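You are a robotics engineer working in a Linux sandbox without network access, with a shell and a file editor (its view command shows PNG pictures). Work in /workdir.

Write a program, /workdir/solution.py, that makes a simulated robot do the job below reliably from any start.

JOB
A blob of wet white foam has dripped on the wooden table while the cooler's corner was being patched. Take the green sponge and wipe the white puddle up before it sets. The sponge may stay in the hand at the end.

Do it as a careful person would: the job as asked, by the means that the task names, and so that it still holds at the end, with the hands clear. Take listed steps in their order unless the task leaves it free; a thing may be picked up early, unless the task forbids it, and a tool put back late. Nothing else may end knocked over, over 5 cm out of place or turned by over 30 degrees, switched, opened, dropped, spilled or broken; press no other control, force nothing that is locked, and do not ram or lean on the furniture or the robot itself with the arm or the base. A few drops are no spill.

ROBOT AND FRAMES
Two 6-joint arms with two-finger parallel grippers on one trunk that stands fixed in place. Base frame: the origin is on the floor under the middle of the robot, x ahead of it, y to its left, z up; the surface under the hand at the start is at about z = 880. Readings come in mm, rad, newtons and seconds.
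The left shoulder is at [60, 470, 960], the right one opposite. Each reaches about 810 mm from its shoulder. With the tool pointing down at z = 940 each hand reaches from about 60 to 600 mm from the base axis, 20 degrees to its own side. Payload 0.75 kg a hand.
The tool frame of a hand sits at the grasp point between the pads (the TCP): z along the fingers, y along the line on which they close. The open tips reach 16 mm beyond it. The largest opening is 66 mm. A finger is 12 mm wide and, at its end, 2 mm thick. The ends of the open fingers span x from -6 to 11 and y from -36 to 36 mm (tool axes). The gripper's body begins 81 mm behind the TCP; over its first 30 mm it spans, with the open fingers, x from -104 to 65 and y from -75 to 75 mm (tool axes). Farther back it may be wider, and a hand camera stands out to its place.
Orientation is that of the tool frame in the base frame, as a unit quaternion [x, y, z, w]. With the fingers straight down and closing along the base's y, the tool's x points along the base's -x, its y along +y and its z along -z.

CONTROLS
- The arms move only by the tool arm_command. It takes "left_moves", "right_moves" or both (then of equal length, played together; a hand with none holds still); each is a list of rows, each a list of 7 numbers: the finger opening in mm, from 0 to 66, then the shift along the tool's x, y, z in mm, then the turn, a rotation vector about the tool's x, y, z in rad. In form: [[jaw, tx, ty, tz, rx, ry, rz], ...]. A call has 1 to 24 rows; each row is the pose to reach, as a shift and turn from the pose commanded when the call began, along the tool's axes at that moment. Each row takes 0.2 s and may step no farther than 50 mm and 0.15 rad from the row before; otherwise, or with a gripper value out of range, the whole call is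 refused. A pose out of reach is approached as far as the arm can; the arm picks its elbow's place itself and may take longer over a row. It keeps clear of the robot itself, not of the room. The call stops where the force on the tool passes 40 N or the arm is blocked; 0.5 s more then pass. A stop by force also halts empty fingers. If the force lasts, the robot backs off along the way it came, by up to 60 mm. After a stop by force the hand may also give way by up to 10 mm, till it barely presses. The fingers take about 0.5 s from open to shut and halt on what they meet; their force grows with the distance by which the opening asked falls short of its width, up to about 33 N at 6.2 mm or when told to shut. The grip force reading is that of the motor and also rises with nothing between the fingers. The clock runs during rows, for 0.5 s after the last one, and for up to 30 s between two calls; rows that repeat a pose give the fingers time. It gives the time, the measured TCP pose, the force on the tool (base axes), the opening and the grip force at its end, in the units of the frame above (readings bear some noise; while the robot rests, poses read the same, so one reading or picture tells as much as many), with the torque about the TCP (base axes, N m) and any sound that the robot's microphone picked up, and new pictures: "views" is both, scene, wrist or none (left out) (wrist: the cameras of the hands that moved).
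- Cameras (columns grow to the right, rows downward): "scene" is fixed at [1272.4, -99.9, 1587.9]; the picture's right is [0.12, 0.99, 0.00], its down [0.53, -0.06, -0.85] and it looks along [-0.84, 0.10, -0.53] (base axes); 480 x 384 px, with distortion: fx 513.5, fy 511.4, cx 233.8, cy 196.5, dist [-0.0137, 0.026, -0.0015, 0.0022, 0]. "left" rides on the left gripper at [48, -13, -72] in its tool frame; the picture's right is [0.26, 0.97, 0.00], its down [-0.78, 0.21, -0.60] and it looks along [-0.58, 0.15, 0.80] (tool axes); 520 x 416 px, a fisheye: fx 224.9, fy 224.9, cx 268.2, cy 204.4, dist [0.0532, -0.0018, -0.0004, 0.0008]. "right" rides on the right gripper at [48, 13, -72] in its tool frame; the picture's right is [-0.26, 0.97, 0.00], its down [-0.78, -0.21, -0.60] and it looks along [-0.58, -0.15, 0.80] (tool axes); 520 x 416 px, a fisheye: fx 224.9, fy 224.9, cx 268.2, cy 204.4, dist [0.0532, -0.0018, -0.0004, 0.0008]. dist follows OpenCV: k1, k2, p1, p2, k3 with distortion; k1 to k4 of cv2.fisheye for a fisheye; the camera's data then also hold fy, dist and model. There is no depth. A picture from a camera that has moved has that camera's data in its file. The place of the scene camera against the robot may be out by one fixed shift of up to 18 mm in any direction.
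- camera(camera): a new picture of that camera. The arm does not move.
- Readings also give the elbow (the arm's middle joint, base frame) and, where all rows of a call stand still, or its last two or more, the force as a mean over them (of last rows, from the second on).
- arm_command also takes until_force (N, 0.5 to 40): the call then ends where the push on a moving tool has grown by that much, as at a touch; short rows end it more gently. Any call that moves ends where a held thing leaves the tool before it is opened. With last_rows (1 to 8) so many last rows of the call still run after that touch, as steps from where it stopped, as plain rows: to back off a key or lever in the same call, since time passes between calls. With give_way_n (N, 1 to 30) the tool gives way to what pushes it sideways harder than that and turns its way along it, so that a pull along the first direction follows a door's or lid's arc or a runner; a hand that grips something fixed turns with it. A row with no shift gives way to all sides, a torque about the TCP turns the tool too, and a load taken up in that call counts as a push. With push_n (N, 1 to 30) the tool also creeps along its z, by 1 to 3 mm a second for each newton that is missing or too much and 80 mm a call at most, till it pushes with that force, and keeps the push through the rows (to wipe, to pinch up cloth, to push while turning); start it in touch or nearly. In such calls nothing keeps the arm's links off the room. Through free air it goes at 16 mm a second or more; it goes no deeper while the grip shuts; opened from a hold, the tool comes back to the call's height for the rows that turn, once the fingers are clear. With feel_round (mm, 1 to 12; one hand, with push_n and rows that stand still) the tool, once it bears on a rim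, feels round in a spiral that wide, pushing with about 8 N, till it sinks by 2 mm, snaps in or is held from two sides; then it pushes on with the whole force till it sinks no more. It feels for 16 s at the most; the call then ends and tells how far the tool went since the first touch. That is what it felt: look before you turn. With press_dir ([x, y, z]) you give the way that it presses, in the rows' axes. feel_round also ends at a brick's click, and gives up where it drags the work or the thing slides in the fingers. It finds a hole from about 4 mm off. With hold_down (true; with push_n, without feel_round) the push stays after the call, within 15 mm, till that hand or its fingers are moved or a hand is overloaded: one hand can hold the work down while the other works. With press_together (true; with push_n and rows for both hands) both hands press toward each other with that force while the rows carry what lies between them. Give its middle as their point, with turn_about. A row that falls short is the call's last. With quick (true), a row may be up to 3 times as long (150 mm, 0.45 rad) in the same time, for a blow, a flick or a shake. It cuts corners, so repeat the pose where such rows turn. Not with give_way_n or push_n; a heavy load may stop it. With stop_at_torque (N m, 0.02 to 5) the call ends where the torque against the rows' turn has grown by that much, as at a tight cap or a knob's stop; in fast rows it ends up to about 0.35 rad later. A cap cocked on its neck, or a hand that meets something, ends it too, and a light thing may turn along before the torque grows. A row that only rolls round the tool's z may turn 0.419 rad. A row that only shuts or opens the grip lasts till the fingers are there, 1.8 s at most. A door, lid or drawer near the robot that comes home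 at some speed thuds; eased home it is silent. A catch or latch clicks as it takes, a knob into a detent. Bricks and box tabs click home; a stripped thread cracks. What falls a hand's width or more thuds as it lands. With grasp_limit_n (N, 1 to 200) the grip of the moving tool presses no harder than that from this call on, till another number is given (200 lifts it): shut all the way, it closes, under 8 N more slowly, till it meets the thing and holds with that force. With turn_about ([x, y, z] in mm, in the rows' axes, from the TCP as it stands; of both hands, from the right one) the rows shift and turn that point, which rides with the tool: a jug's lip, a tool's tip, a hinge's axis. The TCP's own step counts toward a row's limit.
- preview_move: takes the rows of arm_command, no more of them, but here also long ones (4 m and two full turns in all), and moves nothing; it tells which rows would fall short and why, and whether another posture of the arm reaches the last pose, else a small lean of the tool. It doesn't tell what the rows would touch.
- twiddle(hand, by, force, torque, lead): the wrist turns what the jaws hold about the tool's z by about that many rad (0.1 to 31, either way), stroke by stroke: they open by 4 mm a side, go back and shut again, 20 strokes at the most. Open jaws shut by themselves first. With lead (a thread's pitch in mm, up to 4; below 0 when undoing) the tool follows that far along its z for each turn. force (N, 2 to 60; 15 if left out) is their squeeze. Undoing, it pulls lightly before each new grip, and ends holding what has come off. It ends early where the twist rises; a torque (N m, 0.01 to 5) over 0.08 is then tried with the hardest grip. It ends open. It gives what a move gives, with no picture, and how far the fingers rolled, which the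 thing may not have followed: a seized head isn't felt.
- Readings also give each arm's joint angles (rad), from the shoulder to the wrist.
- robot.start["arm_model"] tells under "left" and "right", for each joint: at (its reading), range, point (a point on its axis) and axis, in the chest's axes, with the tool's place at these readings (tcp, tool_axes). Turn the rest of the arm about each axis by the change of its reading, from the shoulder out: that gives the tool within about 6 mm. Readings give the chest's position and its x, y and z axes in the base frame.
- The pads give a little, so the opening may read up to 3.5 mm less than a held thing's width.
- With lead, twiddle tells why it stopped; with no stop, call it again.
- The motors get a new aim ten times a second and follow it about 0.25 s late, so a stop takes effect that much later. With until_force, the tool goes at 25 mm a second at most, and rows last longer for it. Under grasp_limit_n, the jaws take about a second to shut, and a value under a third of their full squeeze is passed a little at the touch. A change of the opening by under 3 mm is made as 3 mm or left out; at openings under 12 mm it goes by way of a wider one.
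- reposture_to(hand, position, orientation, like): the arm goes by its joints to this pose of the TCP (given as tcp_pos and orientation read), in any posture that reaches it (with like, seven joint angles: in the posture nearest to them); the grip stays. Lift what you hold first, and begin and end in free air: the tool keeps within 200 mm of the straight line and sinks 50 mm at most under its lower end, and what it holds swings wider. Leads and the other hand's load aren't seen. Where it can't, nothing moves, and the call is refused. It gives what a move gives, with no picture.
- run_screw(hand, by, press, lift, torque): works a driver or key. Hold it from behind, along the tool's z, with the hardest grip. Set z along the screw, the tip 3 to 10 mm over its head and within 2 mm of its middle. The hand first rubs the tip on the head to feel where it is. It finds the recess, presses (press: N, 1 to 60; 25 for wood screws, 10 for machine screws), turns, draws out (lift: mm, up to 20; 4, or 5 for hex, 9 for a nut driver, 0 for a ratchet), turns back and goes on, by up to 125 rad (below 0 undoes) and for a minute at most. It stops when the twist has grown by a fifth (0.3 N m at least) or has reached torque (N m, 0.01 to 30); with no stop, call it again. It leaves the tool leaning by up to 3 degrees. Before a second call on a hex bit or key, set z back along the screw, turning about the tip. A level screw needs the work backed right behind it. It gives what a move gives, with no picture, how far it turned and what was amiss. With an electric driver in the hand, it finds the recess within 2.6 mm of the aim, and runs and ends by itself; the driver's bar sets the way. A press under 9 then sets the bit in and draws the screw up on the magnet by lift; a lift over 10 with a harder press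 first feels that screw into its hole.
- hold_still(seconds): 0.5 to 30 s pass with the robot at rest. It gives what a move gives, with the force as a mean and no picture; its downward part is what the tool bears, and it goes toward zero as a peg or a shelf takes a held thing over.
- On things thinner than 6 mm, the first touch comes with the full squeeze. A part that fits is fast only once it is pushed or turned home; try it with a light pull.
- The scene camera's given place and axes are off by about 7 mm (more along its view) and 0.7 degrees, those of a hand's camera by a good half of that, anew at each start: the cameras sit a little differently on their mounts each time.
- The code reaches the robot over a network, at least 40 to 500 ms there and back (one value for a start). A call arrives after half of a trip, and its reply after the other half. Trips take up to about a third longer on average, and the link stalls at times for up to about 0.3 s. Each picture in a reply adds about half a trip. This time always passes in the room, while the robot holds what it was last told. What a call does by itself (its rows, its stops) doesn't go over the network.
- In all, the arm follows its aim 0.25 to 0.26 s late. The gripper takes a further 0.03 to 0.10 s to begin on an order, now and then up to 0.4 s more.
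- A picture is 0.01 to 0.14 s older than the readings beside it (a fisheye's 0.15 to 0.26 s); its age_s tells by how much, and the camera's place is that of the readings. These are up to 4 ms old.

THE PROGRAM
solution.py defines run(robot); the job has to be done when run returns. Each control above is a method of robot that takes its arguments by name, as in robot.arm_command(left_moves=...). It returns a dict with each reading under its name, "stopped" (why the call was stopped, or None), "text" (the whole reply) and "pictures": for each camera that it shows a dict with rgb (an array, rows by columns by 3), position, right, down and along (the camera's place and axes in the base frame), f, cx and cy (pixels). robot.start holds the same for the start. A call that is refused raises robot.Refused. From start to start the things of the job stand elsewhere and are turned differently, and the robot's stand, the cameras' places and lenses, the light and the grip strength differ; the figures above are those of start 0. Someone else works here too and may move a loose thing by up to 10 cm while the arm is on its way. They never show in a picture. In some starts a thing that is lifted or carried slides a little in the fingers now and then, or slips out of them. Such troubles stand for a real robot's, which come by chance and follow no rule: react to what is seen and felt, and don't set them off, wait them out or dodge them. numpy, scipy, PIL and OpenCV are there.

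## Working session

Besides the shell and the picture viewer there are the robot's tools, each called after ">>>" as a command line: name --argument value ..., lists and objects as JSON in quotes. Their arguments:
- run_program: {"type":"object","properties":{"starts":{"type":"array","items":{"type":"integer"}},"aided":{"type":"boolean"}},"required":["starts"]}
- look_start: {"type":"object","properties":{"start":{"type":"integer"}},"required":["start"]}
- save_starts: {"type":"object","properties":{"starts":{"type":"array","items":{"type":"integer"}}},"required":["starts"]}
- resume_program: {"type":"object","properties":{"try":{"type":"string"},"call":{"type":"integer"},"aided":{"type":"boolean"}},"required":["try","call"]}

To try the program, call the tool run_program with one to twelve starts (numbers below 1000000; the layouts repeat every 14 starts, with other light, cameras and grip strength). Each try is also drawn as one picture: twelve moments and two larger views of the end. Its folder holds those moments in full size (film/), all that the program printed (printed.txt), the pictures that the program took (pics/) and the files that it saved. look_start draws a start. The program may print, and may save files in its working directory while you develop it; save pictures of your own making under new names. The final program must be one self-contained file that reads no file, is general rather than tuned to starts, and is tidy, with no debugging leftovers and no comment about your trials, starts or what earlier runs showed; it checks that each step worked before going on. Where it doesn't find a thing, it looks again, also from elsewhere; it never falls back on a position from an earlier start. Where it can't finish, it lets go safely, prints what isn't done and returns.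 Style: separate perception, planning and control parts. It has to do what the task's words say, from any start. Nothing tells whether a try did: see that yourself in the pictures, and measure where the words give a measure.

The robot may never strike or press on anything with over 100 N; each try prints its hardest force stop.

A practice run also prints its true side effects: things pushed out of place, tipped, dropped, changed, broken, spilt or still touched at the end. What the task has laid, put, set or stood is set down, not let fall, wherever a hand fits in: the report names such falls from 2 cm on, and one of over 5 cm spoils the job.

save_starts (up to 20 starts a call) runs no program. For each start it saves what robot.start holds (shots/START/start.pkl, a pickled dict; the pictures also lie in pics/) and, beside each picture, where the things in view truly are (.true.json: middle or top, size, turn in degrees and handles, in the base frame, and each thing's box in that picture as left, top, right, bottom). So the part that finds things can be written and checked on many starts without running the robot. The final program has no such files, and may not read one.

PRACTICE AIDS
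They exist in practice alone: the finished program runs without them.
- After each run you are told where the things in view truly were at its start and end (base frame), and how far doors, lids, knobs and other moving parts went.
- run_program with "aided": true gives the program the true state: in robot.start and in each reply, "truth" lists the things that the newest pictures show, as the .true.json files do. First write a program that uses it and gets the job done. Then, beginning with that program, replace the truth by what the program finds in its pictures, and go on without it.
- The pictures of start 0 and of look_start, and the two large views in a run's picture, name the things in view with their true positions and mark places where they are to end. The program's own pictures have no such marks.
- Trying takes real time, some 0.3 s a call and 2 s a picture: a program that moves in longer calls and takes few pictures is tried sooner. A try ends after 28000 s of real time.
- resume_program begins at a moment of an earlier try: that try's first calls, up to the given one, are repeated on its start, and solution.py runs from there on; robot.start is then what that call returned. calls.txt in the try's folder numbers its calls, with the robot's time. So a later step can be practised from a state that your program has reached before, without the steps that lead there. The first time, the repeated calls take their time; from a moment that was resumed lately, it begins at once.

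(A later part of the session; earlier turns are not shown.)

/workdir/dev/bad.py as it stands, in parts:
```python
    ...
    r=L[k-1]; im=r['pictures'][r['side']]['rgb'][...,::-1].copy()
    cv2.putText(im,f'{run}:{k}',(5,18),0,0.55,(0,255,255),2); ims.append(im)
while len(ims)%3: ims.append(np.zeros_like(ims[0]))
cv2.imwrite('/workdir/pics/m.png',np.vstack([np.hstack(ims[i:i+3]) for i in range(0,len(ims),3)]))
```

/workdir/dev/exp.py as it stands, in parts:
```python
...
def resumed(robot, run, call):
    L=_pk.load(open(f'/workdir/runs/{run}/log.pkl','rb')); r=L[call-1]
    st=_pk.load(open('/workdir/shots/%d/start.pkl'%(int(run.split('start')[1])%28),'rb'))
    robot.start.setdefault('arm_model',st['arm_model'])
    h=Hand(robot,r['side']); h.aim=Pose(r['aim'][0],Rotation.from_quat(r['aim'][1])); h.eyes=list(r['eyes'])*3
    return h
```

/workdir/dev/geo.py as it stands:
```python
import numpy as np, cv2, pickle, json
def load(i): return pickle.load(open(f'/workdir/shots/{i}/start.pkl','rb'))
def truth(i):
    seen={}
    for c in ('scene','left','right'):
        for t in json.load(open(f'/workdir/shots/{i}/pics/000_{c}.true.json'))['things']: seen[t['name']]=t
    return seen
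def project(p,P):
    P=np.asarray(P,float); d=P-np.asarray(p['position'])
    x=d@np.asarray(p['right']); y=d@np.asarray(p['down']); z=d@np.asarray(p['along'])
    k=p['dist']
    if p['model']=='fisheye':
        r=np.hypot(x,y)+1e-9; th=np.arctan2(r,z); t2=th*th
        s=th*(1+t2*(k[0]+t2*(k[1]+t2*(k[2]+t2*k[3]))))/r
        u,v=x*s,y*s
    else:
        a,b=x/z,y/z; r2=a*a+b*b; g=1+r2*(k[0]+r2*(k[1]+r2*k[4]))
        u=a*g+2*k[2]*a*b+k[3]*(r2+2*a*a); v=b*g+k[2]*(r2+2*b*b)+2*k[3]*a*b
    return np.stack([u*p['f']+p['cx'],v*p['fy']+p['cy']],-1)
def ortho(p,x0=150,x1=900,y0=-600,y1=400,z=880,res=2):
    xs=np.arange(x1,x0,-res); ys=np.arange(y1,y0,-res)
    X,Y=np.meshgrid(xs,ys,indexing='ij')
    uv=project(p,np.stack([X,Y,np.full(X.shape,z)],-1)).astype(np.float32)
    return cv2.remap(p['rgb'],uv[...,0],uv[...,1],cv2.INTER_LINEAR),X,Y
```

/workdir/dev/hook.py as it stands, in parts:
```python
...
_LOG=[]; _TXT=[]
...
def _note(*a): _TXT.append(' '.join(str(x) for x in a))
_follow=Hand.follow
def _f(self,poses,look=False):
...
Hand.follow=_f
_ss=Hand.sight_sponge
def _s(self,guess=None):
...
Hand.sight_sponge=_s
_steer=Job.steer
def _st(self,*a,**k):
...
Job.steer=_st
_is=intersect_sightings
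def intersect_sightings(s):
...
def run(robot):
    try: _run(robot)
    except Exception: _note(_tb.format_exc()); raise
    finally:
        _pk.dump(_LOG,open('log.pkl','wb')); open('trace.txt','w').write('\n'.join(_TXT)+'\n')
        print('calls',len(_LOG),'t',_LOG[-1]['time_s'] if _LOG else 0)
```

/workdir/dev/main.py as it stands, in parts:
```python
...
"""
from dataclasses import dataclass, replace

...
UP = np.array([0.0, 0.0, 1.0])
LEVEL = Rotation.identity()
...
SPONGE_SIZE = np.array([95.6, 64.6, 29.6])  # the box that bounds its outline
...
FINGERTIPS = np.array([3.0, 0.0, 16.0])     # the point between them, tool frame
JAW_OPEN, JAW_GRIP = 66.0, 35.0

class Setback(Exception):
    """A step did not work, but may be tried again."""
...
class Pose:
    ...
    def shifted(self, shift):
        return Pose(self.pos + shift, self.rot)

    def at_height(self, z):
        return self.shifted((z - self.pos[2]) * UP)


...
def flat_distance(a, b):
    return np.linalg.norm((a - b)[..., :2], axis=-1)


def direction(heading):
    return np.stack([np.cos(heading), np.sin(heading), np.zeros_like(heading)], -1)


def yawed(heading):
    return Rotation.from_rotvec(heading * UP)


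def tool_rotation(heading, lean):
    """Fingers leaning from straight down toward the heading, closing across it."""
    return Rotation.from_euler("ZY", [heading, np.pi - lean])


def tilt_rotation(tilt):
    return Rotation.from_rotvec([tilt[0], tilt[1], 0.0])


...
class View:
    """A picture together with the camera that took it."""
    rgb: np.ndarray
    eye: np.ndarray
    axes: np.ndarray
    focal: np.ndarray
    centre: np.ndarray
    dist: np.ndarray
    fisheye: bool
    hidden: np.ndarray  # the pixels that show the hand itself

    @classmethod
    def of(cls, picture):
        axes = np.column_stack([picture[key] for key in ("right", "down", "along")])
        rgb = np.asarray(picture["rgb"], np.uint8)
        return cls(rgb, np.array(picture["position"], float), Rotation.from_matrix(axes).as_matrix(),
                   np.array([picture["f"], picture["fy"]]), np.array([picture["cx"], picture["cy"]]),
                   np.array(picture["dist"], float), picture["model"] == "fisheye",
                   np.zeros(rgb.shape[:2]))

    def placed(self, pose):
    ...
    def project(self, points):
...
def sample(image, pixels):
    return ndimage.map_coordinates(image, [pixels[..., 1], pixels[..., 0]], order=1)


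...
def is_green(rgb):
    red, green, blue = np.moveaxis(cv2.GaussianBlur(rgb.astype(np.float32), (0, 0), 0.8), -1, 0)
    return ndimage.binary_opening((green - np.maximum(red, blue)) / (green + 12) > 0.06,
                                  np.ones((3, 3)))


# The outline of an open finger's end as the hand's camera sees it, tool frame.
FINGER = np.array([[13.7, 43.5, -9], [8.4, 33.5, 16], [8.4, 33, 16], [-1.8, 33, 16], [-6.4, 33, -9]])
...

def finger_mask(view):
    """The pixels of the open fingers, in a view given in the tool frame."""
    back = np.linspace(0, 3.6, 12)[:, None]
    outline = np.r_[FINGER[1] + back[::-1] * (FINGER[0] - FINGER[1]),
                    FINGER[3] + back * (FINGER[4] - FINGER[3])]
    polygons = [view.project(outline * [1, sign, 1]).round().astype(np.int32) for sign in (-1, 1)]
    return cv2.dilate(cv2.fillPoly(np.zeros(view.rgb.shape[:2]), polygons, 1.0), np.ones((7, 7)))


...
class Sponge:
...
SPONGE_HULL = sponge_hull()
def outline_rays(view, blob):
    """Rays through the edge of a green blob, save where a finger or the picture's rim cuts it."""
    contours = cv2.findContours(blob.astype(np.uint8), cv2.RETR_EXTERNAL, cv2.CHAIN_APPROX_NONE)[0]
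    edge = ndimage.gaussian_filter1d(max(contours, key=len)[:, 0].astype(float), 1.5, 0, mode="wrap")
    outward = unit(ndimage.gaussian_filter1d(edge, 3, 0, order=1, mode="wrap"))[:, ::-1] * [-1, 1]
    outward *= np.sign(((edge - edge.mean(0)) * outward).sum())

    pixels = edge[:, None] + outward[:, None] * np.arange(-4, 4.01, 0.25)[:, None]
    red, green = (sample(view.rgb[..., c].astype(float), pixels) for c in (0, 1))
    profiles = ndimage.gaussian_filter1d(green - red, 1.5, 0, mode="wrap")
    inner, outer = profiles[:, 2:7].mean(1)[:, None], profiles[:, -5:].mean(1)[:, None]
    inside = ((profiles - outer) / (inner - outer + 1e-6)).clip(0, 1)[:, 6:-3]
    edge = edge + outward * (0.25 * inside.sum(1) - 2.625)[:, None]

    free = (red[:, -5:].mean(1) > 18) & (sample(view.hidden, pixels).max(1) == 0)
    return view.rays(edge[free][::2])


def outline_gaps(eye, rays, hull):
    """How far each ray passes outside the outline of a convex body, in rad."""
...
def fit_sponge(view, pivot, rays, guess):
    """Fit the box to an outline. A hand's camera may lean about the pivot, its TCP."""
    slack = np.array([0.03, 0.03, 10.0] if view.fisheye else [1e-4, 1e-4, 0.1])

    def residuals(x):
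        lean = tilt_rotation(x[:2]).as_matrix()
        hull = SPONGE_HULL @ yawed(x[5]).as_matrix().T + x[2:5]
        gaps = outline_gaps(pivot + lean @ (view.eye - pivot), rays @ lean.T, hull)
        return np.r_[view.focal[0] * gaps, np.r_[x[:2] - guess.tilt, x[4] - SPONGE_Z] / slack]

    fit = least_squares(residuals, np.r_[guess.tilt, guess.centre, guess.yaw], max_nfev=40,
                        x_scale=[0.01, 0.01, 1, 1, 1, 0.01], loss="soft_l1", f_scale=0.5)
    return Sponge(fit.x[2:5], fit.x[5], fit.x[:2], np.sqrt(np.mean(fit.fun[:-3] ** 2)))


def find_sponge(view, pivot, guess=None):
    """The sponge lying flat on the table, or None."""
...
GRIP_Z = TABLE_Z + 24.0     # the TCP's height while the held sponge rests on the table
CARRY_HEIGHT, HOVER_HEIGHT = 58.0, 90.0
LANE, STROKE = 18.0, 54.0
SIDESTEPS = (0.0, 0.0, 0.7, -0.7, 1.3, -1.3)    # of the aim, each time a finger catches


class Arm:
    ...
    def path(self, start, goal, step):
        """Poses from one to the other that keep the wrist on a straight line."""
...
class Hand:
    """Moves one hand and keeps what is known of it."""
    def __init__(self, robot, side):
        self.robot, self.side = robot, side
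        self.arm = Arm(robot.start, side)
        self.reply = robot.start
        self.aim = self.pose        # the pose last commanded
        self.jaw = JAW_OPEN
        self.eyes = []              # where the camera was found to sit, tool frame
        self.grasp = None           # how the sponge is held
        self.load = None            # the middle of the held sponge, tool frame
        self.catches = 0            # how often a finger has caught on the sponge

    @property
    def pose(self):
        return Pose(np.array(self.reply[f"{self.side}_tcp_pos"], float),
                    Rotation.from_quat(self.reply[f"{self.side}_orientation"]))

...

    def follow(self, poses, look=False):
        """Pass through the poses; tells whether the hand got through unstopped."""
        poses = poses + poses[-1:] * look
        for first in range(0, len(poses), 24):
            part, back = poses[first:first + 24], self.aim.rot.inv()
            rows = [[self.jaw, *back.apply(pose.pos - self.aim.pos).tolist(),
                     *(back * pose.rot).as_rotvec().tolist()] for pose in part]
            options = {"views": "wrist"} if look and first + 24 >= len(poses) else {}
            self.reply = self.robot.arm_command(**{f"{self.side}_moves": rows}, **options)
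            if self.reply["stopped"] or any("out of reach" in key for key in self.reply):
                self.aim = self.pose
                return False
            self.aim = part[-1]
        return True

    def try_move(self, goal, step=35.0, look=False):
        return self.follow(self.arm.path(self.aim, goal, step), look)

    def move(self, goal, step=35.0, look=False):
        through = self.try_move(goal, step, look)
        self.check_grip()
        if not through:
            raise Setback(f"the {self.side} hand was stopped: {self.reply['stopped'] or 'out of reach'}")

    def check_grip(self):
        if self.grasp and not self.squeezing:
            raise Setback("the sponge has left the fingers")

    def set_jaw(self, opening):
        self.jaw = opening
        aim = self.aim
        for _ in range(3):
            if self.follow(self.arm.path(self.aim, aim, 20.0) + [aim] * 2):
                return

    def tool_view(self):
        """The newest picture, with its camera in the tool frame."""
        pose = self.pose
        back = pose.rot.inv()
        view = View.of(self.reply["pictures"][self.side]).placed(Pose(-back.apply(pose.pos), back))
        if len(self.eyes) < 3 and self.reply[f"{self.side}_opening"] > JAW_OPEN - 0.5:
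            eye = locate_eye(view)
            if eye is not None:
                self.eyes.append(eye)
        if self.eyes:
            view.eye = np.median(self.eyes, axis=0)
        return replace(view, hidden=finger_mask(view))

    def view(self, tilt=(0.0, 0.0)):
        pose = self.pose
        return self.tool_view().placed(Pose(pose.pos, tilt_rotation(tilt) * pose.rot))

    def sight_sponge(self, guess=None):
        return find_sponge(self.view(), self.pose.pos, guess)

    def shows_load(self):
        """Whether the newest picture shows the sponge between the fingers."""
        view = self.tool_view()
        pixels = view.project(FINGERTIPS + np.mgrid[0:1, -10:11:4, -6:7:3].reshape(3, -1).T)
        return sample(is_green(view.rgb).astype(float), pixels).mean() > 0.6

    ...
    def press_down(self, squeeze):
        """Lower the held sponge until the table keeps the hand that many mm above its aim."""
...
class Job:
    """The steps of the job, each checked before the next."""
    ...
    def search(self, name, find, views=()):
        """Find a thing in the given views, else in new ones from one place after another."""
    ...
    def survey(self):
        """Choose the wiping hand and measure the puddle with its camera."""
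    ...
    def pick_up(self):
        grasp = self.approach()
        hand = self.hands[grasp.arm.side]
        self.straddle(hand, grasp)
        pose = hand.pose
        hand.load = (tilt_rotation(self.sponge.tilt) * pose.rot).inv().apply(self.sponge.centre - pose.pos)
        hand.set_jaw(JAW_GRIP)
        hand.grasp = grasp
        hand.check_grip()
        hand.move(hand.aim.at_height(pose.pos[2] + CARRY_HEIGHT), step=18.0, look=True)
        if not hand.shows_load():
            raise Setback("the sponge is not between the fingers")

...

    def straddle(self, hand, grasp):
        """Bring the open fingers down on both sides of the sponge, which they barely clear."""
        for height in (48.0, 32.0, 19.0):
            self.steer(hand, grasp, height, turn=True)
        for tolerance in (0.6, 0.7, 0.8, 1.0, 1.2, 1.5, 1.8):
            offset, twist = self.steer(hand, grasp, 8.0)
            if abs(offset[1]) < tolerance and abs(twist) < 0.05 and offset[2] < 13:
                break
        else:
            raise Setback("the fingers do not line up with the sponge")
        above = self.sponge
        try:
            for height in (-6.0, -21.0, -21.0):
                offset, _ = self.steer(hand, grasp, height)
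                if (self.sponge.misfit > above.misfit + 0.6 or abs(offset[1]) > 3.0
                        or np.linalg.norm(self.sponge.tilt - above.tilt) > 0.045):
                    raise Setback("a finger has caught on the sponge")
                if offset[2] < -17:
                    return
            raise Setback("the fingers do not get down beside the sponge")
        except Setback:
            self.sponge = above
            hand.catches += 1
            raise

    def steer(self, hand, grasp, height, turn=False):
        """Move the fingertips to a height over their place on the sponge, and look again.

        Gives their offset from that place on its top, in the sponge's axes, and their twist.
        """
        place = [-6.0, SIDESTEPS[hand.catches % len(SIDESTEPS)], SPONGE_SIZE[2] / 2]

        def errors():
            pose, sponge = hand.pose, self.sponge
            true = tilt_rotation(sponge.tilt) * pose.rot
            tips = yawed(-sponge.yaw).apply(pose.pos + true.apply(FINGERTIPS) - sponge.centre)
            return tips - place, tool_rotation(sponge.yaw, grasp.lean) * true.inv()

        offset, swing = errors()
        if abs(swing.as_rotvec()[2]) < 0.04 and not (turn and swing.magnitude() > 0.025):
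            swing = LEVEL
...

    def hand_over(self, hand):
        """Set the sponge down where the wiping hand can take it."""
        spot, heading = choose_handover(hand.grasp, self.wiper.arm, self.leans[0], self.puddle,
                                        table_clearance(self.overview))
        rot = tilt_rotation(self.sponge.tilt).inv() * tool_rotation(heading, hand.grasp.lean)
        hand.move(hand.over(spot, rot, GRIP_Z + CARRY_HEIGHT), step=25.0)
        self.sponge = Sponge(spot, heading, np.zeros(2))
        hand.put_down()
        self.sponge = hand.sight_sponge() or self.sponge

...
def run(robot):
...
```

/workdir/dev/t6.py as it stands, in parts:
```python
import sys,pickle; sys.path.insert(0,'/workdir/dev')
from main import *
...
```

```bash
cd /workdir; cp dev/main.py dev/main_v1.py; python - <<'E'
s=open('dev/main.py').read()
s=s.replace("""    hidden: np.ndarray  # the pixels that show the hand itself
""","""    clear: np.ndarray   # 1 where the picture shows the room, 0 on the fingers and the lens's rim
""")
s=s.replace("""                   np.zeros(rgb.shape[:2]))
""","""                   np.ones(rgb.shape[:2]))
""")
s=s.replace('''def finger_mask(view):
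    """The pixels of the open fingers, in a view given in the tool frame."""
''','''def clear_pixels(view):
    """The pixels within the lens's rim and off the open fingers; view in the tool frame."""
''')
s=s.replace('''    return cv2.dilate(cv2.fillPoly(np.zeros(view.rgb.shape[:2]), polygons, 1.0), np.ones((7, 7)))
''','''    lens = cv2.circle(np.zeros(view.rgb.shape[:2]), view.centre.round().astype(int).tolist(),
                      int(LENS_RIM * view.focal[0]), 1.0, cv2.FILLED)
    return cv2.erode(cv2.fillPoly(lens, polygons, 0.0), np.ones((7, 7)))
''')
s=s.replace('''# The outline of an open finger's end''','''LENS_RIM = 1.19     # the radius of a fisheye's picture, in focal lengths

# The outline of an open finger's end''')
s=s.replace("""    free = (red[:, -5:].mean(1) > 18) & (sample(view.hidden, pixels).max(1) == 0)
""","""    free = (red[:, -5:].mean(1) > 18) & (sample(view.clear, pixels).min(1) > 0.99)
""")
s=s.replace("hidden=finger_mask(view)","clear=clear_pixels(view)")
open('dev/main.py','w').write(s)
E
cat > dev/t5.py <<'E'
# replay sponge fits: t5.py run first last [calls to draw ...]
import sys,time,glob,pickle; sys.path.insert(0,'/workdir/dev')
from main import *
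np.set_printoptions(precision=1,suppress=True,linewidth=150)
class Rb: pass
from geo import load
ims=[]
for spec in sys.argv[1:]:
    run,a,b,*draw=spec.split(':'); draw=list(map(int,draw))
    L=pickle.load(open(f'/workdir/runs/{run}/log.pkl','rb'))
    rb=Rb(); rb.start=load(int(run.split('start')[1])%28); g=None; print(run)
    for k in range(int(a),int(b)+1):
        r=L[k-1]; side=r['side']
        if side not in r.get('pictures',{}): continue
        h=Hand(rb,side); h.reply=r; h.eyes=list(r['eyes'])*3
        if 'approach' in r['tag']: g=None
        v=h.view(); x=find_sponge(v,h.pose.pos,g)
        lab,_=ndimage.label(is_green(v.rgb)); blob=lab==np.bincount(lab.ravel())[1:].argmax()+1
        rays=outline_rays(v,blob)
        if not (x or g): print(k,None); continue
        y=x or fit_sponge(v,h.pose.pos,rays,g); g=x or g
        true=tilt_rotation(y.tilt)*h.pose.rot; tips=yawed(-y.yaw).apply(h.pose.pos+true.apply(FINGERTIPS)-y.centre-14.8*UP)
        t=[q for q in r.get('truth',[]) if q['name']=='sponge']
        print(k,r['tag'][-8:],x is not None,y.centre,'%.1f'%np.degrees(y.yaw),np.degrees(y.tilt),'%.2f'%y.misfit,tips,len(rays),t[0]['centre'] if t else '')
        if k in draw:
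            im=v.rgb.copy()
            lean=tilt_rotation(y.tilt).as_matrix(); hull=SPONGE_HULL@yawed(y.yaw).as_matrix().T+y.centre
            gaps=225*outline_gaps(h.pose.pos+lean@(v.eye-h.pose.pos),rays@lean.T,hull)
            for u,gp in zip(v.project(v.eye+100*rays).astype(int),gaps): cv2.circle(im,tuple(u.tolist()),1,(255,255,0) if abs(gp)<1 else (255,0,0) if gp>0 else (0,100,255),-1)
            im=im[:300,60:460].copy(); cv2.putText(im,f'{run}:{k}',(5,290),0,0.5,(255,255,0),1); ims.append(im)
if ims:
    while len(ims)%3: ims.append(np.zeros_like(ims[0]))
    cv2.imwrite('/workdir/pics/m.png',np.vstack([np.hstack(ims[i:i+3]) for i in range(0,len(ims),3)])[...,::-1])
E
grep -n "sponge None" -B1 runs/012_start{8,12,13,14,16,11}/trace.txt | grep -v "sponge None" | grep -v "^--" | awk '{split($1,a,"-"); printf "%s:%s ", substr(a[1],10,8), a[3]} END {print ""}' | cut -c1-1500
python dev/t5.py 012_start10:26:32:31:32 012_start13:22:29:28 012_start14:4:13:12 012_start11:4:11:10 012_start12:3:8:6
```

```text
start8/t:6 start8/t:7 start8/t:8 start8/t:9 start8/t:10 start8/t:11 start8/t:12 start8/t:13 start8/t:14 start8/t:15 start8/t:16 start8/t:17 start8/t:18 start8/t:19 start8/t:20 start8/t:21 start8/t:22 start8/t:23 start8/t:24 start8/t:25 start8/t:28 start8/t:32 start8/t:36 start8/t:40 start8/t:44 start8/t:48 start8/t:52 start8/t:56 start8/t:60 start8/t:64 start12/:6 start12/:11 start12/:16 start12/:21 start12/:26 start12/:31 start12/:36 start12/:40 start12/:43 start12/:47 start12/:52 start12/:56 start12/:60 start12/:65 start12/:71 start13/:28 start13/:32 start13/:37 start13/:43 start13/:50 start13/:57 start13/:64 start13/:72 start13/:79 start13/:87 start13/:93 start13/:101 start13/:109 start14/:12 start14/:20 start14/:36 start14/:44 start16/:12 start11/:10 start11/:17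 start11/:24 start11/:31 start11/:42 start11/:49 start11/:56 start11/:63 start11/:70 start11/:77 start11/:84 start11/:104 start11/:114 
012_start10
26 le/steer True [ 484.9 -182.5  896.3] 157.4 [-1.6 -0.7] 0.17 [12.4  2.3 58.7] 201 [486.0, -186.0, 896.0]
27 le/steer True [ 484.3 -183.   895.6] 157.3 [-1.6 -0.5] 0.17 [ 4.5 -4.6 37.6] 224 [486.0, -186.0, 896.0]
28 le/steer True [ 483.7 -183.2  895.2] 157.2 [-1.5 -0.6] 0.23 [ 3.6  0.6 19.2] 244 [486.0, -186.0, 896.0]
29 le/steer True [ 483.1 -182.4  896.1] 157.2 [-1.5 -0.4] 0.21 [3.6 0.8 8. ] 246 [486.0, -186.0, 896.0]
30 le/steer True [ 483.2 -182.4  895.9] 157.2 [-1.5 -0.4] 0.20 [ 6.  -0.4  7.2] 243 [486.0, -186.0, 896.0]
31 le/steer True [ 483.  -182.2  896. ] 157.1 [-1.4 -0.3] 0.22 [ 5.5 -0.7 -5.2] 232 [486.0, -186.0, 896.0]
32 le/steer False [ 483.1 -182.4  895.4] 156.3 [-0.4 -1.8] 1.77 [  5.6  -0.7 -20.9] 228 [486.0, -186.0, 896.0]
012_start13
22 approach True [396.1 -70.7 891.6] 13.3 [-4.4 -3.7] 0.17 [-41.7  -3.5  65.1] 174 [389.0, -55.0, 896.0]
23 le/steer True [396.3 -65.5 892.5] 13.2 [-4.5 -4.2] 0.22 [-11.4  -5.9  57.9] 171 [389.0, -55.0, 896.0]
24 le/steer True [395.4 -66.4 892.8] 13.0 [-4.6 -4.1] 1.01 [-5.1  1.8 32.5] 233 [389.0, -55.0, 896.0]
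25 le/steer True [395.2 -66.6 892.5] 12.9 [-4.6 -4. ] 0.31 [-3.2  3.2 24.1] 238 [389.0, -55.0, 896.0]
26 le/steer True [396.1 -67.  893.2] 12.7 [-4.3 -3.9] 0.93 [-6.3  0.7  8. ] 244 [389.0, -55.0, 896.0]
27 le/steer True [395.9 -67.1 893.4] 12.7 [-4.2 -3.9] 0.51 [-6.   0.6  6.9] 237 [389.0, -55.0, 896.0]
28 le/steer False [396.3 -67.3 893.4] 12.5 [-4.1 -3.7] 1.91 [-7.  -0.  -4.8] 214 [389.0, -55.0, 896.0]
012_start14
5 approach True [400.  -66.6 893.7] 12.9 [ 5.5 -0.4] 0.18 [-61.1   9.8  71.2] 151 [389.0, -62.0, 896.0]
6 le/steer True [398.6 -68.9 893.1] 12.8 [ 5.8 -0.8] 0.25 [-5.7  5.  48.4] 214 [389.0, -62.0, 896.0]
7 le/steer True [398.1 -69.4 893.2] 12.8 [ 5.7 -0.7] 0.30 [-2.9  2.  37.2] 230 [389.0, -62.0, 896.0]
8 le/steer True [397.4 -69.9 893. ] 12.9 [ 5.4 -0.5] 0.30 [-5.  -1.  18.8] 249 [389.0, -62.0, 896.0]
9 le/steer True [397.8 -69.9 893.5] 13.1 [ 5.3 -0.5] 0.39 [-5.  -1.1  8. ] 246 [389.0, -62.0, 896.0]
10 le/steer True [397.6 -69.8 893.4] 13.1 [ 5.3 -0.4] 0.36 [-6.2  0.3  6.9] 255 [389.0, -62.0, 896.0]
11 le/steer True [397.4 -69.7 893.5] 13.1 [ 5.4 -0.3] 0.39 [-6.3  0.1 -5.2] 240 [389.0, -62.0, 896.0]
12 le/steer False [398.6 -69.5 891.8] 12.6 [ 6.6 -5.8] 2.86 [ -6.    0.4 -18.9] 247 [389.0, -62.0, 896.0]
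012_start11
5 approach True [533.8 -95.8 898.1] 94.7 [-0.2 -2.1] 0.18 [-35.8  18.7  64.3] 188 [534.0, -96.0, 896.0]
6 le/steer True [534.5 -98.4 897.2] 94.6 [ 0.  -2.4] 0.24 [-4.3 -0.1 49.1] 204 [534.0, -96.0, 896.0]
7 le/steer True [534.5 -98.7 898.1] 94.3 [-0.  -2.5] 0.29 [-3.8  0.2 32. ] 240 [534.0, -96.0, 896.0]
8 le/steer True [534.7 -98.8 898.2] 94.4 [-0.2 -2.7] 0.31 [-5.4  0.9 17.6] 280 [534.0, -96.0, 896.0]
9 le/steer True [534.6 -98.8 898.5] 94.3 [-0.4 -2.6] 0.35 [-7.6 -0.2  9.6] 287 [534.0, -96.0, 896.0]
10 le/steer False [533.7 -98.7 898.8] 94.4 [-0.5 -2. ] 6.01 [-7.4 -1.5 -0.2] 310 [534.0, -96.0, 896.0]
012_start12
3 None
4 approach True [ 392.8 -268.7  903.1] 65.9 [-2.7 -0.2] 0.18 [-52.6  26.1  60.8] 160 [387.0, -265.0, 896.0]
5 le/steer True [ 393.5 -267.3  902.4] 66.0 [-2.5 -0.4] 0.26 [-11.1   3.4  50.3] 186 [387.0, -265.0, 896.0]
6 le/steer False [ 393.1 -267.5  902.3] 65.9 [-2.5 -0.3] 4.38 [-2.2 -3.3 37.1] 215 [387.0, -265.0, 896.0]
7 approach True [ 392.3 -267.8  902.9] 66.1 [-2.6 -0.2] 0.19 [-41.8  11.7  60.3] 172 [387.0, -265.0, 896.0]
8 le/steer True [ 393.  -266.7  902.4] 66.0 [-2.5 -0.4] 0.24 [-11.6   3.7  51.2] 186 [387.0, -265.0, 896.0]
```

View /workdir/pics/m.png

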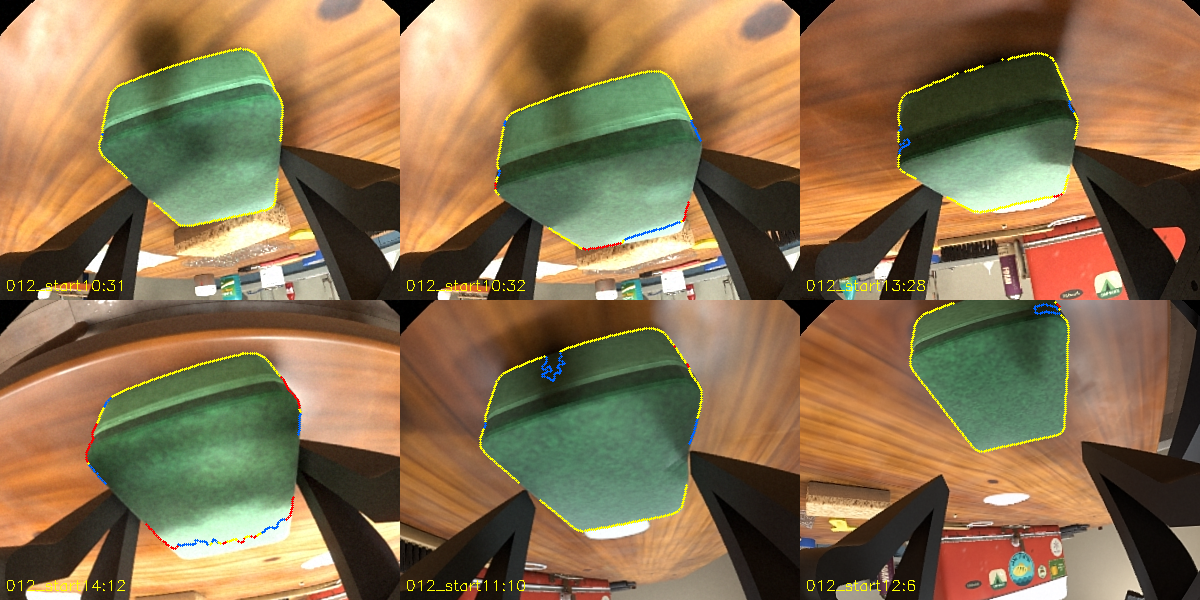

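```bash
cd /workdir; python - <<'E'
import pickle,numpy as np,cv2
def px(run,k,pts):
    L=pickle.load(open(f'runs/{run}/log.pkl','rb')); r=L[k-1]; im=cv2.GaussianBlur(r['pictures'][r['side']]['rgb'].astype(np.float32),(0,0),1.2)
    print(run,k,*[f"{n}{im[y,x+60].round().astype(int).tolist()}" for n,x,y in pts])
px('012_start14',12,[('far',220,243),('far2',260,236),('mid',200,150),('woodgleam',330,100),('woodfar',230,265),('finger',330,170),('finger2',100,230)])
px('012_start13',28,[('dark',106,143),('dark2',150,130),('dark3',180,85),('shadowwood',170,60),('far',220,195),('puddle',235,208),('finger',330,180),('finger2',80,220),('wall',200,270)])
px('012_start11',10,[('dark',152,68),('shadowwood',150,40),('side',200,60),('puddle',215,233),('finger',340,180),('finger2',80,230)])
px('012_start12',6,[('dark',248,9),('wood',290,15),('finger',340,170)])
px('012_start10',32,[('far',250,230),('far2',270,224),('block',260,250),('finger',340,180),('finger2',100,230)])
E
```

```text
012_start14 12 far[235, 255, 240] far2[235, 254, 240] mid[97, 144, 103] woodgleam[225, 173, 143] woodfar[254, 246, 167] finger[38, 38, 28] finger2[51, 48, 41]
012_start13 28 dark[33, 35, 18] dark2[25, 33, 14] dark3[45, 51, 27] shadowwood[50, 30, 15] far[223, 254, 225] puddle[212, 174, 148] finger[45, 31, 18] finger2[49, 30, 16] wall[193, 173, 149]
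012_start11 10 dark[32, 34, 15] shadowwood[45, 26, 10] side[63, 82, 56] puddle[251, 255, 255] finger[35, 29, 21] finger2[36, 28, 21]
012_start12 6 dark[32, 33, 17] wood[153, 131, 123] finger[35, 22, 13]
012_start10 32 far[213, 253, 231] far2[214, 253, 230] block[253, 254, 230] finger[54, 42, 27] finger2[45, 45, 41]
```

```bash
cd /workdir; python - <<'E'
s=open('dev/main.py').read()
s=s.replace("""    return ndimage.binary_opening((green - np.maximum(red, blue)) / (green + 12) > 0.06,
                                  np.ones((3, 3)))
""","""    least = np.minimum(0.06 * (green + 12), 10)
    return ndimage.binary_opening(green - np.maximum(red, blue) > least, np.ones((3, 3)))
""")
s=s.replace('''    """Rays through the edge of a green blob, save where a finger or the picture's rim cuts it."""''',
'''    """Rays through the edge of a green blob, where it borders on the reddish wood."""''')
s=s.replace("""    free = (red[:, -5:].mean(1) > 18) & (sample(view.clear, pixels).min(1) > 0.99)
""","""    free = (outer[:, 0] < np.minimum(-4, inner[:, 0] - 12)) & (sample(view.clear, pixels).min(1) > 0.99)
""")
s=s.replace("""    return Sponge(fit.x[2:5], fit.x[5], fit.x[:2], np.sqrt(np.mean(fit.fun[:-3] ** 2)))""",
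"""    return Sponge(fit.x[2:5], fit.x[5], fit.x[:2], np.abs(fit.fun[:-3]).clip(0, 4).mean())""")
open('dev/main.py','w').write(s)
E
cat > dev/t7.py <<'E'
# replay all sponge fits of straddles in given batches; print outliers
import sys,glob,pickle; sys.path.insert(0,'/workdir/dev')
from main import *
from multiprocessing import Pool
np.set_printoptions(precision=1,suppress=True,linewidth=150)
class Rb: pass
from geo import load
def one(d):
    L=pickle.load(open(d+'/log.pkl','rb')); rb=Rb(); rb.start=load(int(d.split('start')[1])%28); g=None; out=[];ms=[]
    for k,r in enumerate(L,1):
        side=r['side']
        if side not in r.get('pictures',{}) or not (r['tag'].endswith('approach') or 'steer' in r['tag']): continue
        h=Hand(rb,side); h.reply=r; h.eyes=list(r['eyes'])*3
        if 'approach' in r['tag']: g=None
        v=h.view(); x=find_sponge(v,h.pose.pos,g)
        t=[q for q in r.get('truth',[]) if q['name']=='sponge']; top=t[0]['top_z'] if t else 0
        if x is None: out.append(f'{k}:None(top{top:.0f})'); continue
        true=tilt_rotation(x.tilt)*h.pose.rot; tips=yawed(-x.yaw).apply(h.pose.pos+true.apply(FINGERTIPS)-x.centre-14.8*UP)
        dt=np.degrees(np.linalg.norm(x.tilt-g.tilt)) if g else 0
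        ms.append(x.misfit)
        if x.misfit>0.55 or dt>1: out.append(f'{k}:m{x.misfit:.2f},dt{dt:.1f},y{tips[1]:.1f},z{tips[2]:.0f},top{top:.0f}')
        g=x
    return d.split('/')[-1]+' n%d med%.2f '%(len(ms),np.median(ms))+' '.join(out)
ds=[d for b in sys.argv[1:] for d in sorted(glob.glob('/workdir/runs/%s*'%b))]
with Pool(4) as p:
    for s in p.map(one,ds): print(s)
E
nproc; time python dev/t7.py 010 011 012
```

```text
2
010_start1 n91 med0.19 32:m0.32,dt1.2,y-0.3,z-6,top913 33:m0.39,dt1.4,y-0.2,z-21,top912 89:m0.35,dt1.0,y-0.7,z-6,top913 111:m0.32,dt1.3,y-0.7,z-6,top913 133:None(top32)
010_start3 n14 med0.18 11:m0.31,dt1.0,y0.3,z-21,top912
010_start4 n7 med0.16 
010_start5 n21 med0.16 
010_start6 n7 med0.25 
010_start7 n13 med0.15 9:m0.45,dt3.5,y-1.8,z-6,top914
011_start9 n7 med0.17 
012_start1 n8 med0.24 23:None(top1077)
012_start10 n75 med0.15 53:None(top925)
012_start11 n102 med0.20 31:m0.44,dt1.4,y-2.1,z-5,top913 49:m0.41,dt4.0,y-2.0,z-7,top915 84:m0.52,dt2.8,y2.1,z-5,top914 104:None(top927) 114:None(top931)
012_start12 n58 med0.16 
012_start13 n83 med0.18 50:m0.57,dt0.7,y0.3,z-7,top912 57:m0.55,dt0.5,y0.9,z-5,top912 72:m0.55,dt2.5,y2.3,z-5,top914 87:m0.51,dt2.8,y-2.1,z-4,top914
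012_start14 n60 med0.21 19:m0.26,dt1.3,y-0.7,z-6,top913 20:m0.53,dt1.0,y-0.1,z-21,top912 28:m0.43,dt1.5,y2.0,z-4,top913 35:m0.37,dt1.9,y1.5,z-5,top913 36:None(top924) 51:m0.35,dt3.4,y1.8,z-7,top915
012_start15 n9 med0.25 24:None(top1072)
012_start16 n28 med0.20 37:m0.40,dt2.5,y-1.7,z-6,top914
012_start2 n17 med0.18 
012_start8 n50 med0.19 
real	0m15.639s
user	0m27.952s
sys	0m0.396s
```

```bash
cd /workdir; python - <<'E'
s=open('dev/main.py').read()
a=s.index("    def straddle(self"); b=s.index("    def hand_over(self")
s=s[:a]+'''    def straddle(self, hand, grasp):
        """Bring the open fingers down on both sides of the sponge, which they barely clear."""
        for height in (48.0, 28.0):
            hand.move(self.correction(hand, grasp, height), step=15.0, look=True)
            self.track_sponge(hand)
        aside = 0.0
        for tolerance in np.linspace(0.6, 1.4, 9):
            hand.swoop(self.correction(hand, grasp, 7.0, aside))
            offset, swing = self.track_sponge(hand)
            if abs(offset[1] - aside) > tolerance or abs(swing.as_rotvec()[2]) > 0.05 or offset[2] > 13:
                continue
            miss = self.sink(hand, offset[2])
            if miss is None:
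                return
            aside = np.clip(aside - 0.5 * miss, -1.5, 1.5)
        raise Setback("the fingers do not get down beside the sponge")

    def sink(self, hand, height):
        """Lower the lined-up fingers. Gives None, or to which side they missed."""
        above = self.sponge
        for goal in (-6.0, -21.0):
            hand.move(hand.aim.shifted((goal - height) * UP), step=12.0, look=True)
            seen = hand.sight_sponge(above)
            offset, _ = hand.grip_error(seen or above, 0.0)
            roll = (np.append((seen or above).tilt - above.tilt, 0) @ direction(above.yaw))
            if seen is None or abs(offset[1]) > 1.6 or abs(roll) > 0.035:
                return offset[1]
            height = offset[2]
        if height > -16:
            return offset[1]
        self.sponge = seen
        return None

    def track_sponge(self, hand):
        seen = hand.sight_sponge(self.sponge)
        if seen is None or flat_distance(seen.centre, self.sponge.centre) > 15:
            raise Setback("the sponge has moved")
        self.sponge = seen
        return hand.grip_error(seen, 0.0)

    def correction(self, hand, grasp, height, aside=0.0):
        """The aim that should put the fingertips at a height over their place on the sponge."""
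        offset, swing = hand.grip_error(self.sponge, grasp.lean)
        if abs(swing.as_rotvec()[2]) < 0.025 and swing.magnitude() < (0.025 if height > 20 else 0.06):
            swing = LEVEL
        shift = yawed(self.sponge.yaw).apply([0, aside, height] - offset)
        return Pose(hand.aim.pos + shift, swing * hand.aim.rot)

'''+s[b:]
s=s.replace('''    def shows_load(self):''','''    def grip_error(self, sponge, lean):
        """The fingertips' offset from their place on the sponge's top, in its axes,
        and the turn that would square the hand to it at that lean."""
        pose = self.pose
        true = tilt_rotation(sponge.tilt) * pose.rot
        tips = yawed(-sponge.yaw).apply(pose.pos + true.apply(FINGERTIPS) - sponge.centre)
        return tips - GRIP_PLACE, tool_rotation(sponge.yaw, lean) * true.inv()

    def swoop(self, goal):
        """Come down on a pose from above, and to there always from the same side.

        Joint friction leaves the hand some mm short of its aim; this way it does so alike each time.
        """
        top = goal.shifted(45 * UP)
        corners = [self.aim, self.aim.at_height(top.pos[2]), top.shifted(top.rot.apply([0, 9, 0])), top]
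        poses = [pose for pair in zip(corners, corners[1:]) for pose in self.arm.path(*pair, 25.0) + [pair[1]]]
        self.pass_through(poses + self.arm.path(top, goal, 12.0), look=True)

    def shows_load(self):''')
a=s.index("    def follow(self"); b=s.index("    def check_grip(self")
s=s[:a]+'''    def follow(self, poses, look=False):
        """Pass through the poses; tells whether the hand got through.

        The soft sponge often sets off the stop for a lost load. While the fingers
        still squeeze something, the move is taken up again.
        """
        poses = poses + poses[-1:] * look
        false_alarms = 0
        while poses:
            part, back = poses[:24], self.aim.rot.inv()
            rows = [[self.jaw, *back.apply(pose.pos - self.aim.pos).tolist(),
                     *(back * pose.rot).as_rotvec().tolist()] for pose in part]
            options = {"views": "wrist"} if look and len(poses) <= 24 else {}
            self.reply = self.robot.arm_command(**{f"{self.side}_moves": rows}, **options)
            if not self.reply["stopped"] and not any("out of reach" in key for key in self.reply):
                self.aim, poses = part[-1], poses[24:]
                continue
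            self.aim = self.pose
            alarm = re.search(r"row (\\d+).*held thing left", self.reply["stopped"] or "")
            false_alarms += 1
            if not (alarm and self.squeezing) or false_alarms > 8:
                return False
            poses = poses[min(int(alarm[1]), len(part)) - 1:]
            poses = self.arm.path(self.aim, poses[0], 25.0) + poses[1:]
        return True

    def try_move(self, goal, step=35.0, look=False):
        return self.follow(self.arm.path(self.aim, goal, step), look)

    def pass_through(self, poses, look=False):
        through = self.follow(poses, look)
        self.check_grip()
        if not through:
            raise Setback(f"the {self.side} hand was stopped: {self.reply['stopped'] or 'out of reach'}")

    def move(self, goal, step=35.0, look=False):
        self.pass_through(self.arm.path(self.aim, goal, step), look)

'''+s[b:]
a=s.index("    def set_jaw(self"); b=s.index("    def tool_view(self")
s=s[:a]+'''    def set_jaw(self, opening):
        self.jaw = opening
        self.follow([self.aim] * 3)

'''+s[b:]
s=s.replace("from dataclasses import","import re\nfrom dataclasses import")
s=s.replace("SIDESTEPS = (0.0, 0.0, 0.7, -0.7, 1.3, -1.3)    # of the aim, each time a finger catches\n","")
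s=s.replace("        self.catches = 0            # how often a finger has caught on the sponge\n","")
s=s.replace("JAW_OPEN, JAW_GRIP =","GRIP_PLACE = np.array([-6.0, 0.0, SPONGE_SIZE[2] / 2])     # where they pass its top, in its axes\nJAW_OPEN, JAW_GRIP =")
open('dev/main.py','w').write(s)
h=open('dev/hook.py').read()
a=h.index("_follow=Hand.follow"); b=h.index("_ss=Hand.sight_sponge")
h=h[:a]+'''class _Spy:
    def __init__(s,robot): s._r=robot
    def __getattr__(s,k): return getattr(s._r,k)
    def arm_command(s,**kw):
        r=s._r.arm_command(**kw); fr=_ins.stack(0); self=fr[1].frame.f_locals['self']; side=self.side; rows=kw[side+'_moves']
        aim=Pose(self.aim.pos+self.aim.rot.apply(rows[-1][1:4]),self.aim.rot*Rotation.from_rotvec(rows[-1][4:]))
        tag='/'.join(f.function for f in fr[2:8][::-1] if f.function not in('move','try_move','pass_through','run','_run','do','<module>','_run_code','_run_module_as_main','_w'))
        _LOG.append(dict({k:v for k,v in r.items() if k!='text'},tag=tag,side=side,aim=(aim.pos,aim.rot.as_quat()),eyes=list(self.eyes)))
        t=[x for x in r.get('truth',[]) if x['name']=='sponge']; p=np.array(r[side+'_tcp_pos']); q=Rotation.from_quat(r[side+'_orientation'])
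        _note(len(_LOG),'%.1f'%r['time_s'],side[0],tag,'aim',aim.pos,'err',p-aim.pos,'rot',np.degrees((q*aim.rot.inv()).as_rotvec()),'F',np.array(r[side+'_wrist_force']),'jaw',r[side+'_opening'],r[side+'_grip_force'],'STOP %s'%r['stopped'][:70] if r['stopped'] else 'REACH' if any('out of reach' in k for k in r) else '',('T %s %s'%(t[0]['centre'],t[0]['top_z'])) if t else '')
        return r
'''+h[b:]
a=h.index("_steer=Job.steer"); b=h.index("_is=intersect")
h=h[:a]+'''_ge=Hand.grip_error
def _g(self,*a,**k):
    x=_ge(self,*a,**k)
    if _ins.stack(0)[1].function!='correction': _note('     offset',x[0],'twist %.1f'%np.degrees(x[1].as_rotvec()[2]))
    return x
Hand.grip_error=_g
'''+h[b:]
h=h.replace("try: _run(robot)","try: _run(_Spy(robot))")
open('dev/hook.py','w').write(h)
E
cat > dev/tr.sh <<'E'
#!/bin/bash
# compact trace: tr.sh run from to
cat /workdir/runs/$1/trace.txt | awk '/^[0-9]/{sub(/pick_up\//,""); sub(/straddle\//,""); sub(/ rot \[[^]]*\]/,""); sub(/ F \[[^]]*\]/,""); sub(/ jaw 6[56].[0-9] [0-9.]*/,""); gsub(/\.0,/,","); gsub(/ +/," "); printf "\n%s",$0; next} {gsub(/array/,""); gsub(/ +/," "); sub(/eyes [0-9]/,""); sub(/sponge \(\(\[[^]]*\]\),/,"sp"); printf "%s",$0}' | sed -n "$(( ${2:-1} + 1 )),$(( ${3:-999} + 1 ))p" | cut -c1-${W:-200}; echo
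E
chmod +x dev/tr.sh
cat > dev/x2.py <<'E'


def _run(robot):
    global JAW_GRIP
    job=Job(robot)
    job.sponge=job.search("sponge", lambda view: find_sponge(view, view.eye), job.overview)
    job.puddle=job.search("puddle", find_puddle, job.overview)
    job.survey()
    for grip,steps in VARIANTS:
        JAW_GRIP=grip
        n0=len(_LOG)
        job.pick_up()
        hand=next(h for h in job.hands.values() if h.grasp)
        gf=hand.reply[hand.side+'_grip_force']
        hand.press_down(2.0); hand.grasp=None
        for j in steps: hand.set_jaw(j)
        hand.move(hand.aim.at_height(GRIP_Z+HOVER_HEIGHT+10),step=14.0,look=True)
        t=[x for x in hand.reply['truth'] if x['name']=='sponge'][0]
        print(grip,steps,'gf',gf,'swoops',sum('swoop' in r['tag'] for r in _LOG[n0:]),t['centre'],t['top_z'])
        seen=hand.sight_sponge()
        if not seen: print('stuck',len(_LOG)); return
        job.sponge=seen
VARIANTS=[(52,(66,))]*4+[(35,(45,55,60,66))]*3+[(44,(66,))]*3
E
cat dev/main.py dev/hook.py dev/x2.py > solution.py; python -c "import ast;ast.parse(open('solution.py').read())"
```

```text
(no output)
```

>>> run_program --starts '[1,15,10,11]' --aided true

```text
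start 1: the program ran to its end; ended at 62 s after 32 calls; force stops 0; side effects: sponge was laid on the spill, not wiped over it; picture: runs/015_start1/film.png
truly, at the start (base frame, mm): sponge middle [381.0, -150.0, 896.0]; sanding block middle [700.0, -200.0, 895.0], turned -80.0 degrees
truly, at the end (base frame, mm): sponge middle [379.0, -149.0, 950.0]; sanding block middle [700.0, -200.0, 895.0], turned -80.0 degrees
truly, parts that move: cooler latch turns from 0 (shut) to 90 (open) degrees: -0 at the start, -0 to -0 on the way, -0 at the end; drain end carrying handle turns from 0 (shut) to 168 (open) degrees: -0 at the start, -0 to -0 on the way, -0 at the end
52 (66,) gf 4.0 swoops 2 [380.0, -153.0, 896.0] 912.0
52 (66,) gf 4.5 swoops 1 [379.0, -150.0, 951.0] 976.0
stuck 32
calls 32 t 62.2

start 15: the program crashed; ended at 211 s after 102 calls; force stops 0; side effects: sponge was laid on the spill, not wiped over it; picture: runs/015_start15/film.png
truly, at the start (base frame, mm): sponge middle [381.0, -150.0, 896.0]; sanding block middle [700.0, -200.0, 895.0], turned -80.0 degrees
truly, at the end (base frame, mm): sponge middle [388.0, -164.0, 897.0]; sanding block middle [700.0, -200.0, 895.0], turned -80.0 degrees; crumb of old foam middle [725.0, 40.0, 883.0], turned 30.0 degrees; cotton rag middle [711.0, -450.0, 881.0], its own corners [[640.0, -350.0, 881.0], [627.0, -537.0, 882.0], [777.0, -542.0, 888.0], [787.0, -360.0, 883.0]], 95% lying open
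truly, parts that move: cooler latch turns from 0 (shut) to 90 (open) degrees: -0 at the start, -0 to -0 on the way, -0 at the end; drain end carrying handle turns from 0 (shut) to 168 (open) degrees: -0 at the start, -0 to -0 on the way, -0 at the end
52 (66,) gf 4.8 swoops 3 [380.0, -158.0, 896.0] 912.0
52 (66,) gf 4.2 swoops 2 [380.0, -162.0, 896.0] 912.0
52 (66,) gf 4.0 swoops 2 [381.0, -163.0, 896.0] 912.0
52 (66,) gf 4.4 swoops 2 [383.0, -165.0, 896.0] 912.0
35 (45, 55, 60, 66) gf 8.6 swoops 2 [386.0, -164.0, 896.0] 912.0
calls 102 t 211.1
Traceback (most recent call last):
  File "solution.py", line 998, in run
    try: _run(_Spy(robot))
         ~~~~^^^^^^^^^^^^^
  File "solution.py", line 1014, in _run
    job.pick_up()
    ~~~~~~~~~~~^^
  File "solution.py", line 788, in pick_up
    self.straddle(hand, grasp)
    ~~~~~~~~~~~~~^^^^^^^^^^^^^
  File "solution.py", line 832, in straddle
    raise Setback("the fingers do not get down beside the sponge")
<run_path>.Setback: the fingers do not get down beside the sponge

start 10: the program ran to its end; ended at 328 s after 185 calls; force stops 0; side effects: none; picture: runs/015_start10/film.png
truly, at the start (base frame, mm): sponge middle [486.0, -186.0, 896.0]
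truly, at the end (base frame, mm): sponge middle [473.0, -230.0, 896.0]; sanding block middle [600.0, -250.0, 895.0], turned -80.0 degrees; bench brush middle [708.0, -15.0, 903.0], turned -86.0 degrees; cotton rag middle [611.0, -500.0, 881.0], its own corners [[540.0, -400.0, 881.0], [527.0, -587.0, 882.0], [677.0, -592.0, 888.0], [687.0, -410.0, 883.0]], 95% lying open; clear zip bag middle [778.0, -345.0, 882.0]; plastic spreader middle [814.0, -188.0, 884.0], turned 28.0 degrees; cooler latch middle [654.0, 312.0, 944.0], turned to -0.0 degrees (shut 0.0, open 90.0); hanging loop middle [684.0, 137.0, 883.0]
truly, parts that move: cooler latch turns from 0 (shut) to 90 (open) degrees: -0 at the start, -0 to -0 on the way, -0 at the end; drain end carrying handle turns from 0 (shut) to 168 (open) degrees: -0 at the start, -0 to -0 on the way, -0 at the end
52 (66,) gf 4.5 swoops 1 [485.0, -189.0, 896.0] 912.0
52 (66,) gf 4.3 swoops 3 [483.0, -192.0, 896.0] 912.0
52 (66,) gf 4.4 swoops 1 [482.0, -197.0, 896.0] 912.0
52 (66,) gf 4.0 swoops 1 [480.0, -199.0, 896.0] 912.0
35 (45, 55, 60, 66) gf 9.3 swoops 2 [481.0, -203.0, 896.0] 912.0
35 (45, 55, 60, 66) gf 9.3 swoops 2 [480.0, -207.0, 896.0] 912.0
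35 (45, 55, 60, 66) gf 8.7 swoops 3 [479.0, -212.0, 896.0] 912.0
44 (66,) gf 6.7 swoops 8 [479.0, -219.0, 896.0] 912.0
44 (66,) gf 6.0 swoops 8 [476.0, -226.0, 896.0] 912.0
44 (66,) gf 6.0 swoops 4 [473.0, -230.0, 896.0] 912.0
calls 185 t 328.1

start 11: the program ran to its end; ended at 321 s after 156 calls; force stops 0; side effects: sponge was laid on the spill, not wiped over it; picture: runs/015_start11/film.png
truly, at the start (base frame, mm): sponge middle [534.0, -96.0, 896.0]; sanding block middle [650.0, -200.0, 895.0], turned -80.0 degrees; crumb of old foam middle [675.0, 40.0, 883.0], turned 30.0 degrees
truly, at the end (base frame, mm): sponge middle [533.0, -109.0, 964.0]; sanding block middle [650.0, -200.0, 895.0], turned -80.0 degrees; crumb of old foam middle [675.0, 40.0, 883.0], turned 30.0 degrees; bench brush middle [758.0, 35.0, 903.0], turned -86.0 degrees; plastic spreader middle [864.0, -138.0, 884.0], turned 28.0 degrees; clear zip bag middle [828.0, -295.0, 882.0]; hanging loop middle [734.0, 187.0, 883.0]; cooler latch middle [705.0, 362.0, 944.0], turned to -0.0 degrees (shut 0.0, open 90.0)
truly, parts that move: cooler latch turns from 0 (shut) to 90 (open) degrees: -0 at the start, -0 to -0 on the way, -0 at the end; drain end carrying handle turns from 0 (shut) to 168 (open) degrees: -0 at the start, -0 to -0 on the way, -0 at the end
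52 (66,) gf 4.1 swoops 5 [533.0, -98.0, 896.0] 912.0
52 (66,) gf 3.8 swoops 1 [532.0, -99.0, 896.0] 912.0
52 (66,) gf 3.4 swoops 2 [533.0, -100.0, 896.0] 912.0
52 (66,) gf 3.7 swoops 8 [532.0, -101.0, 896.0] 912.0
35 (45, 55, 60, 66) gf 7.7 swoops 3 [530.0, -104.0, 896.0] 912.0
35 (45, 55, 60, 66) gf 7.3 swoops 2 [530.0, -106.0, 896.0] 912.0
35 (45, 55, 60, 66) gf 7.8 swoops 3 [528.0, -109.0, 896.0] 912.0
44 (66,) gf 5.3 swoops 7 [526.0, -110.0, 896.0] 912.0
44 (66,) gf 5.2 swoops 5 [530.0, -111.0, 966.0] 991.0
stuck 156
calls 156 t 321.2
```

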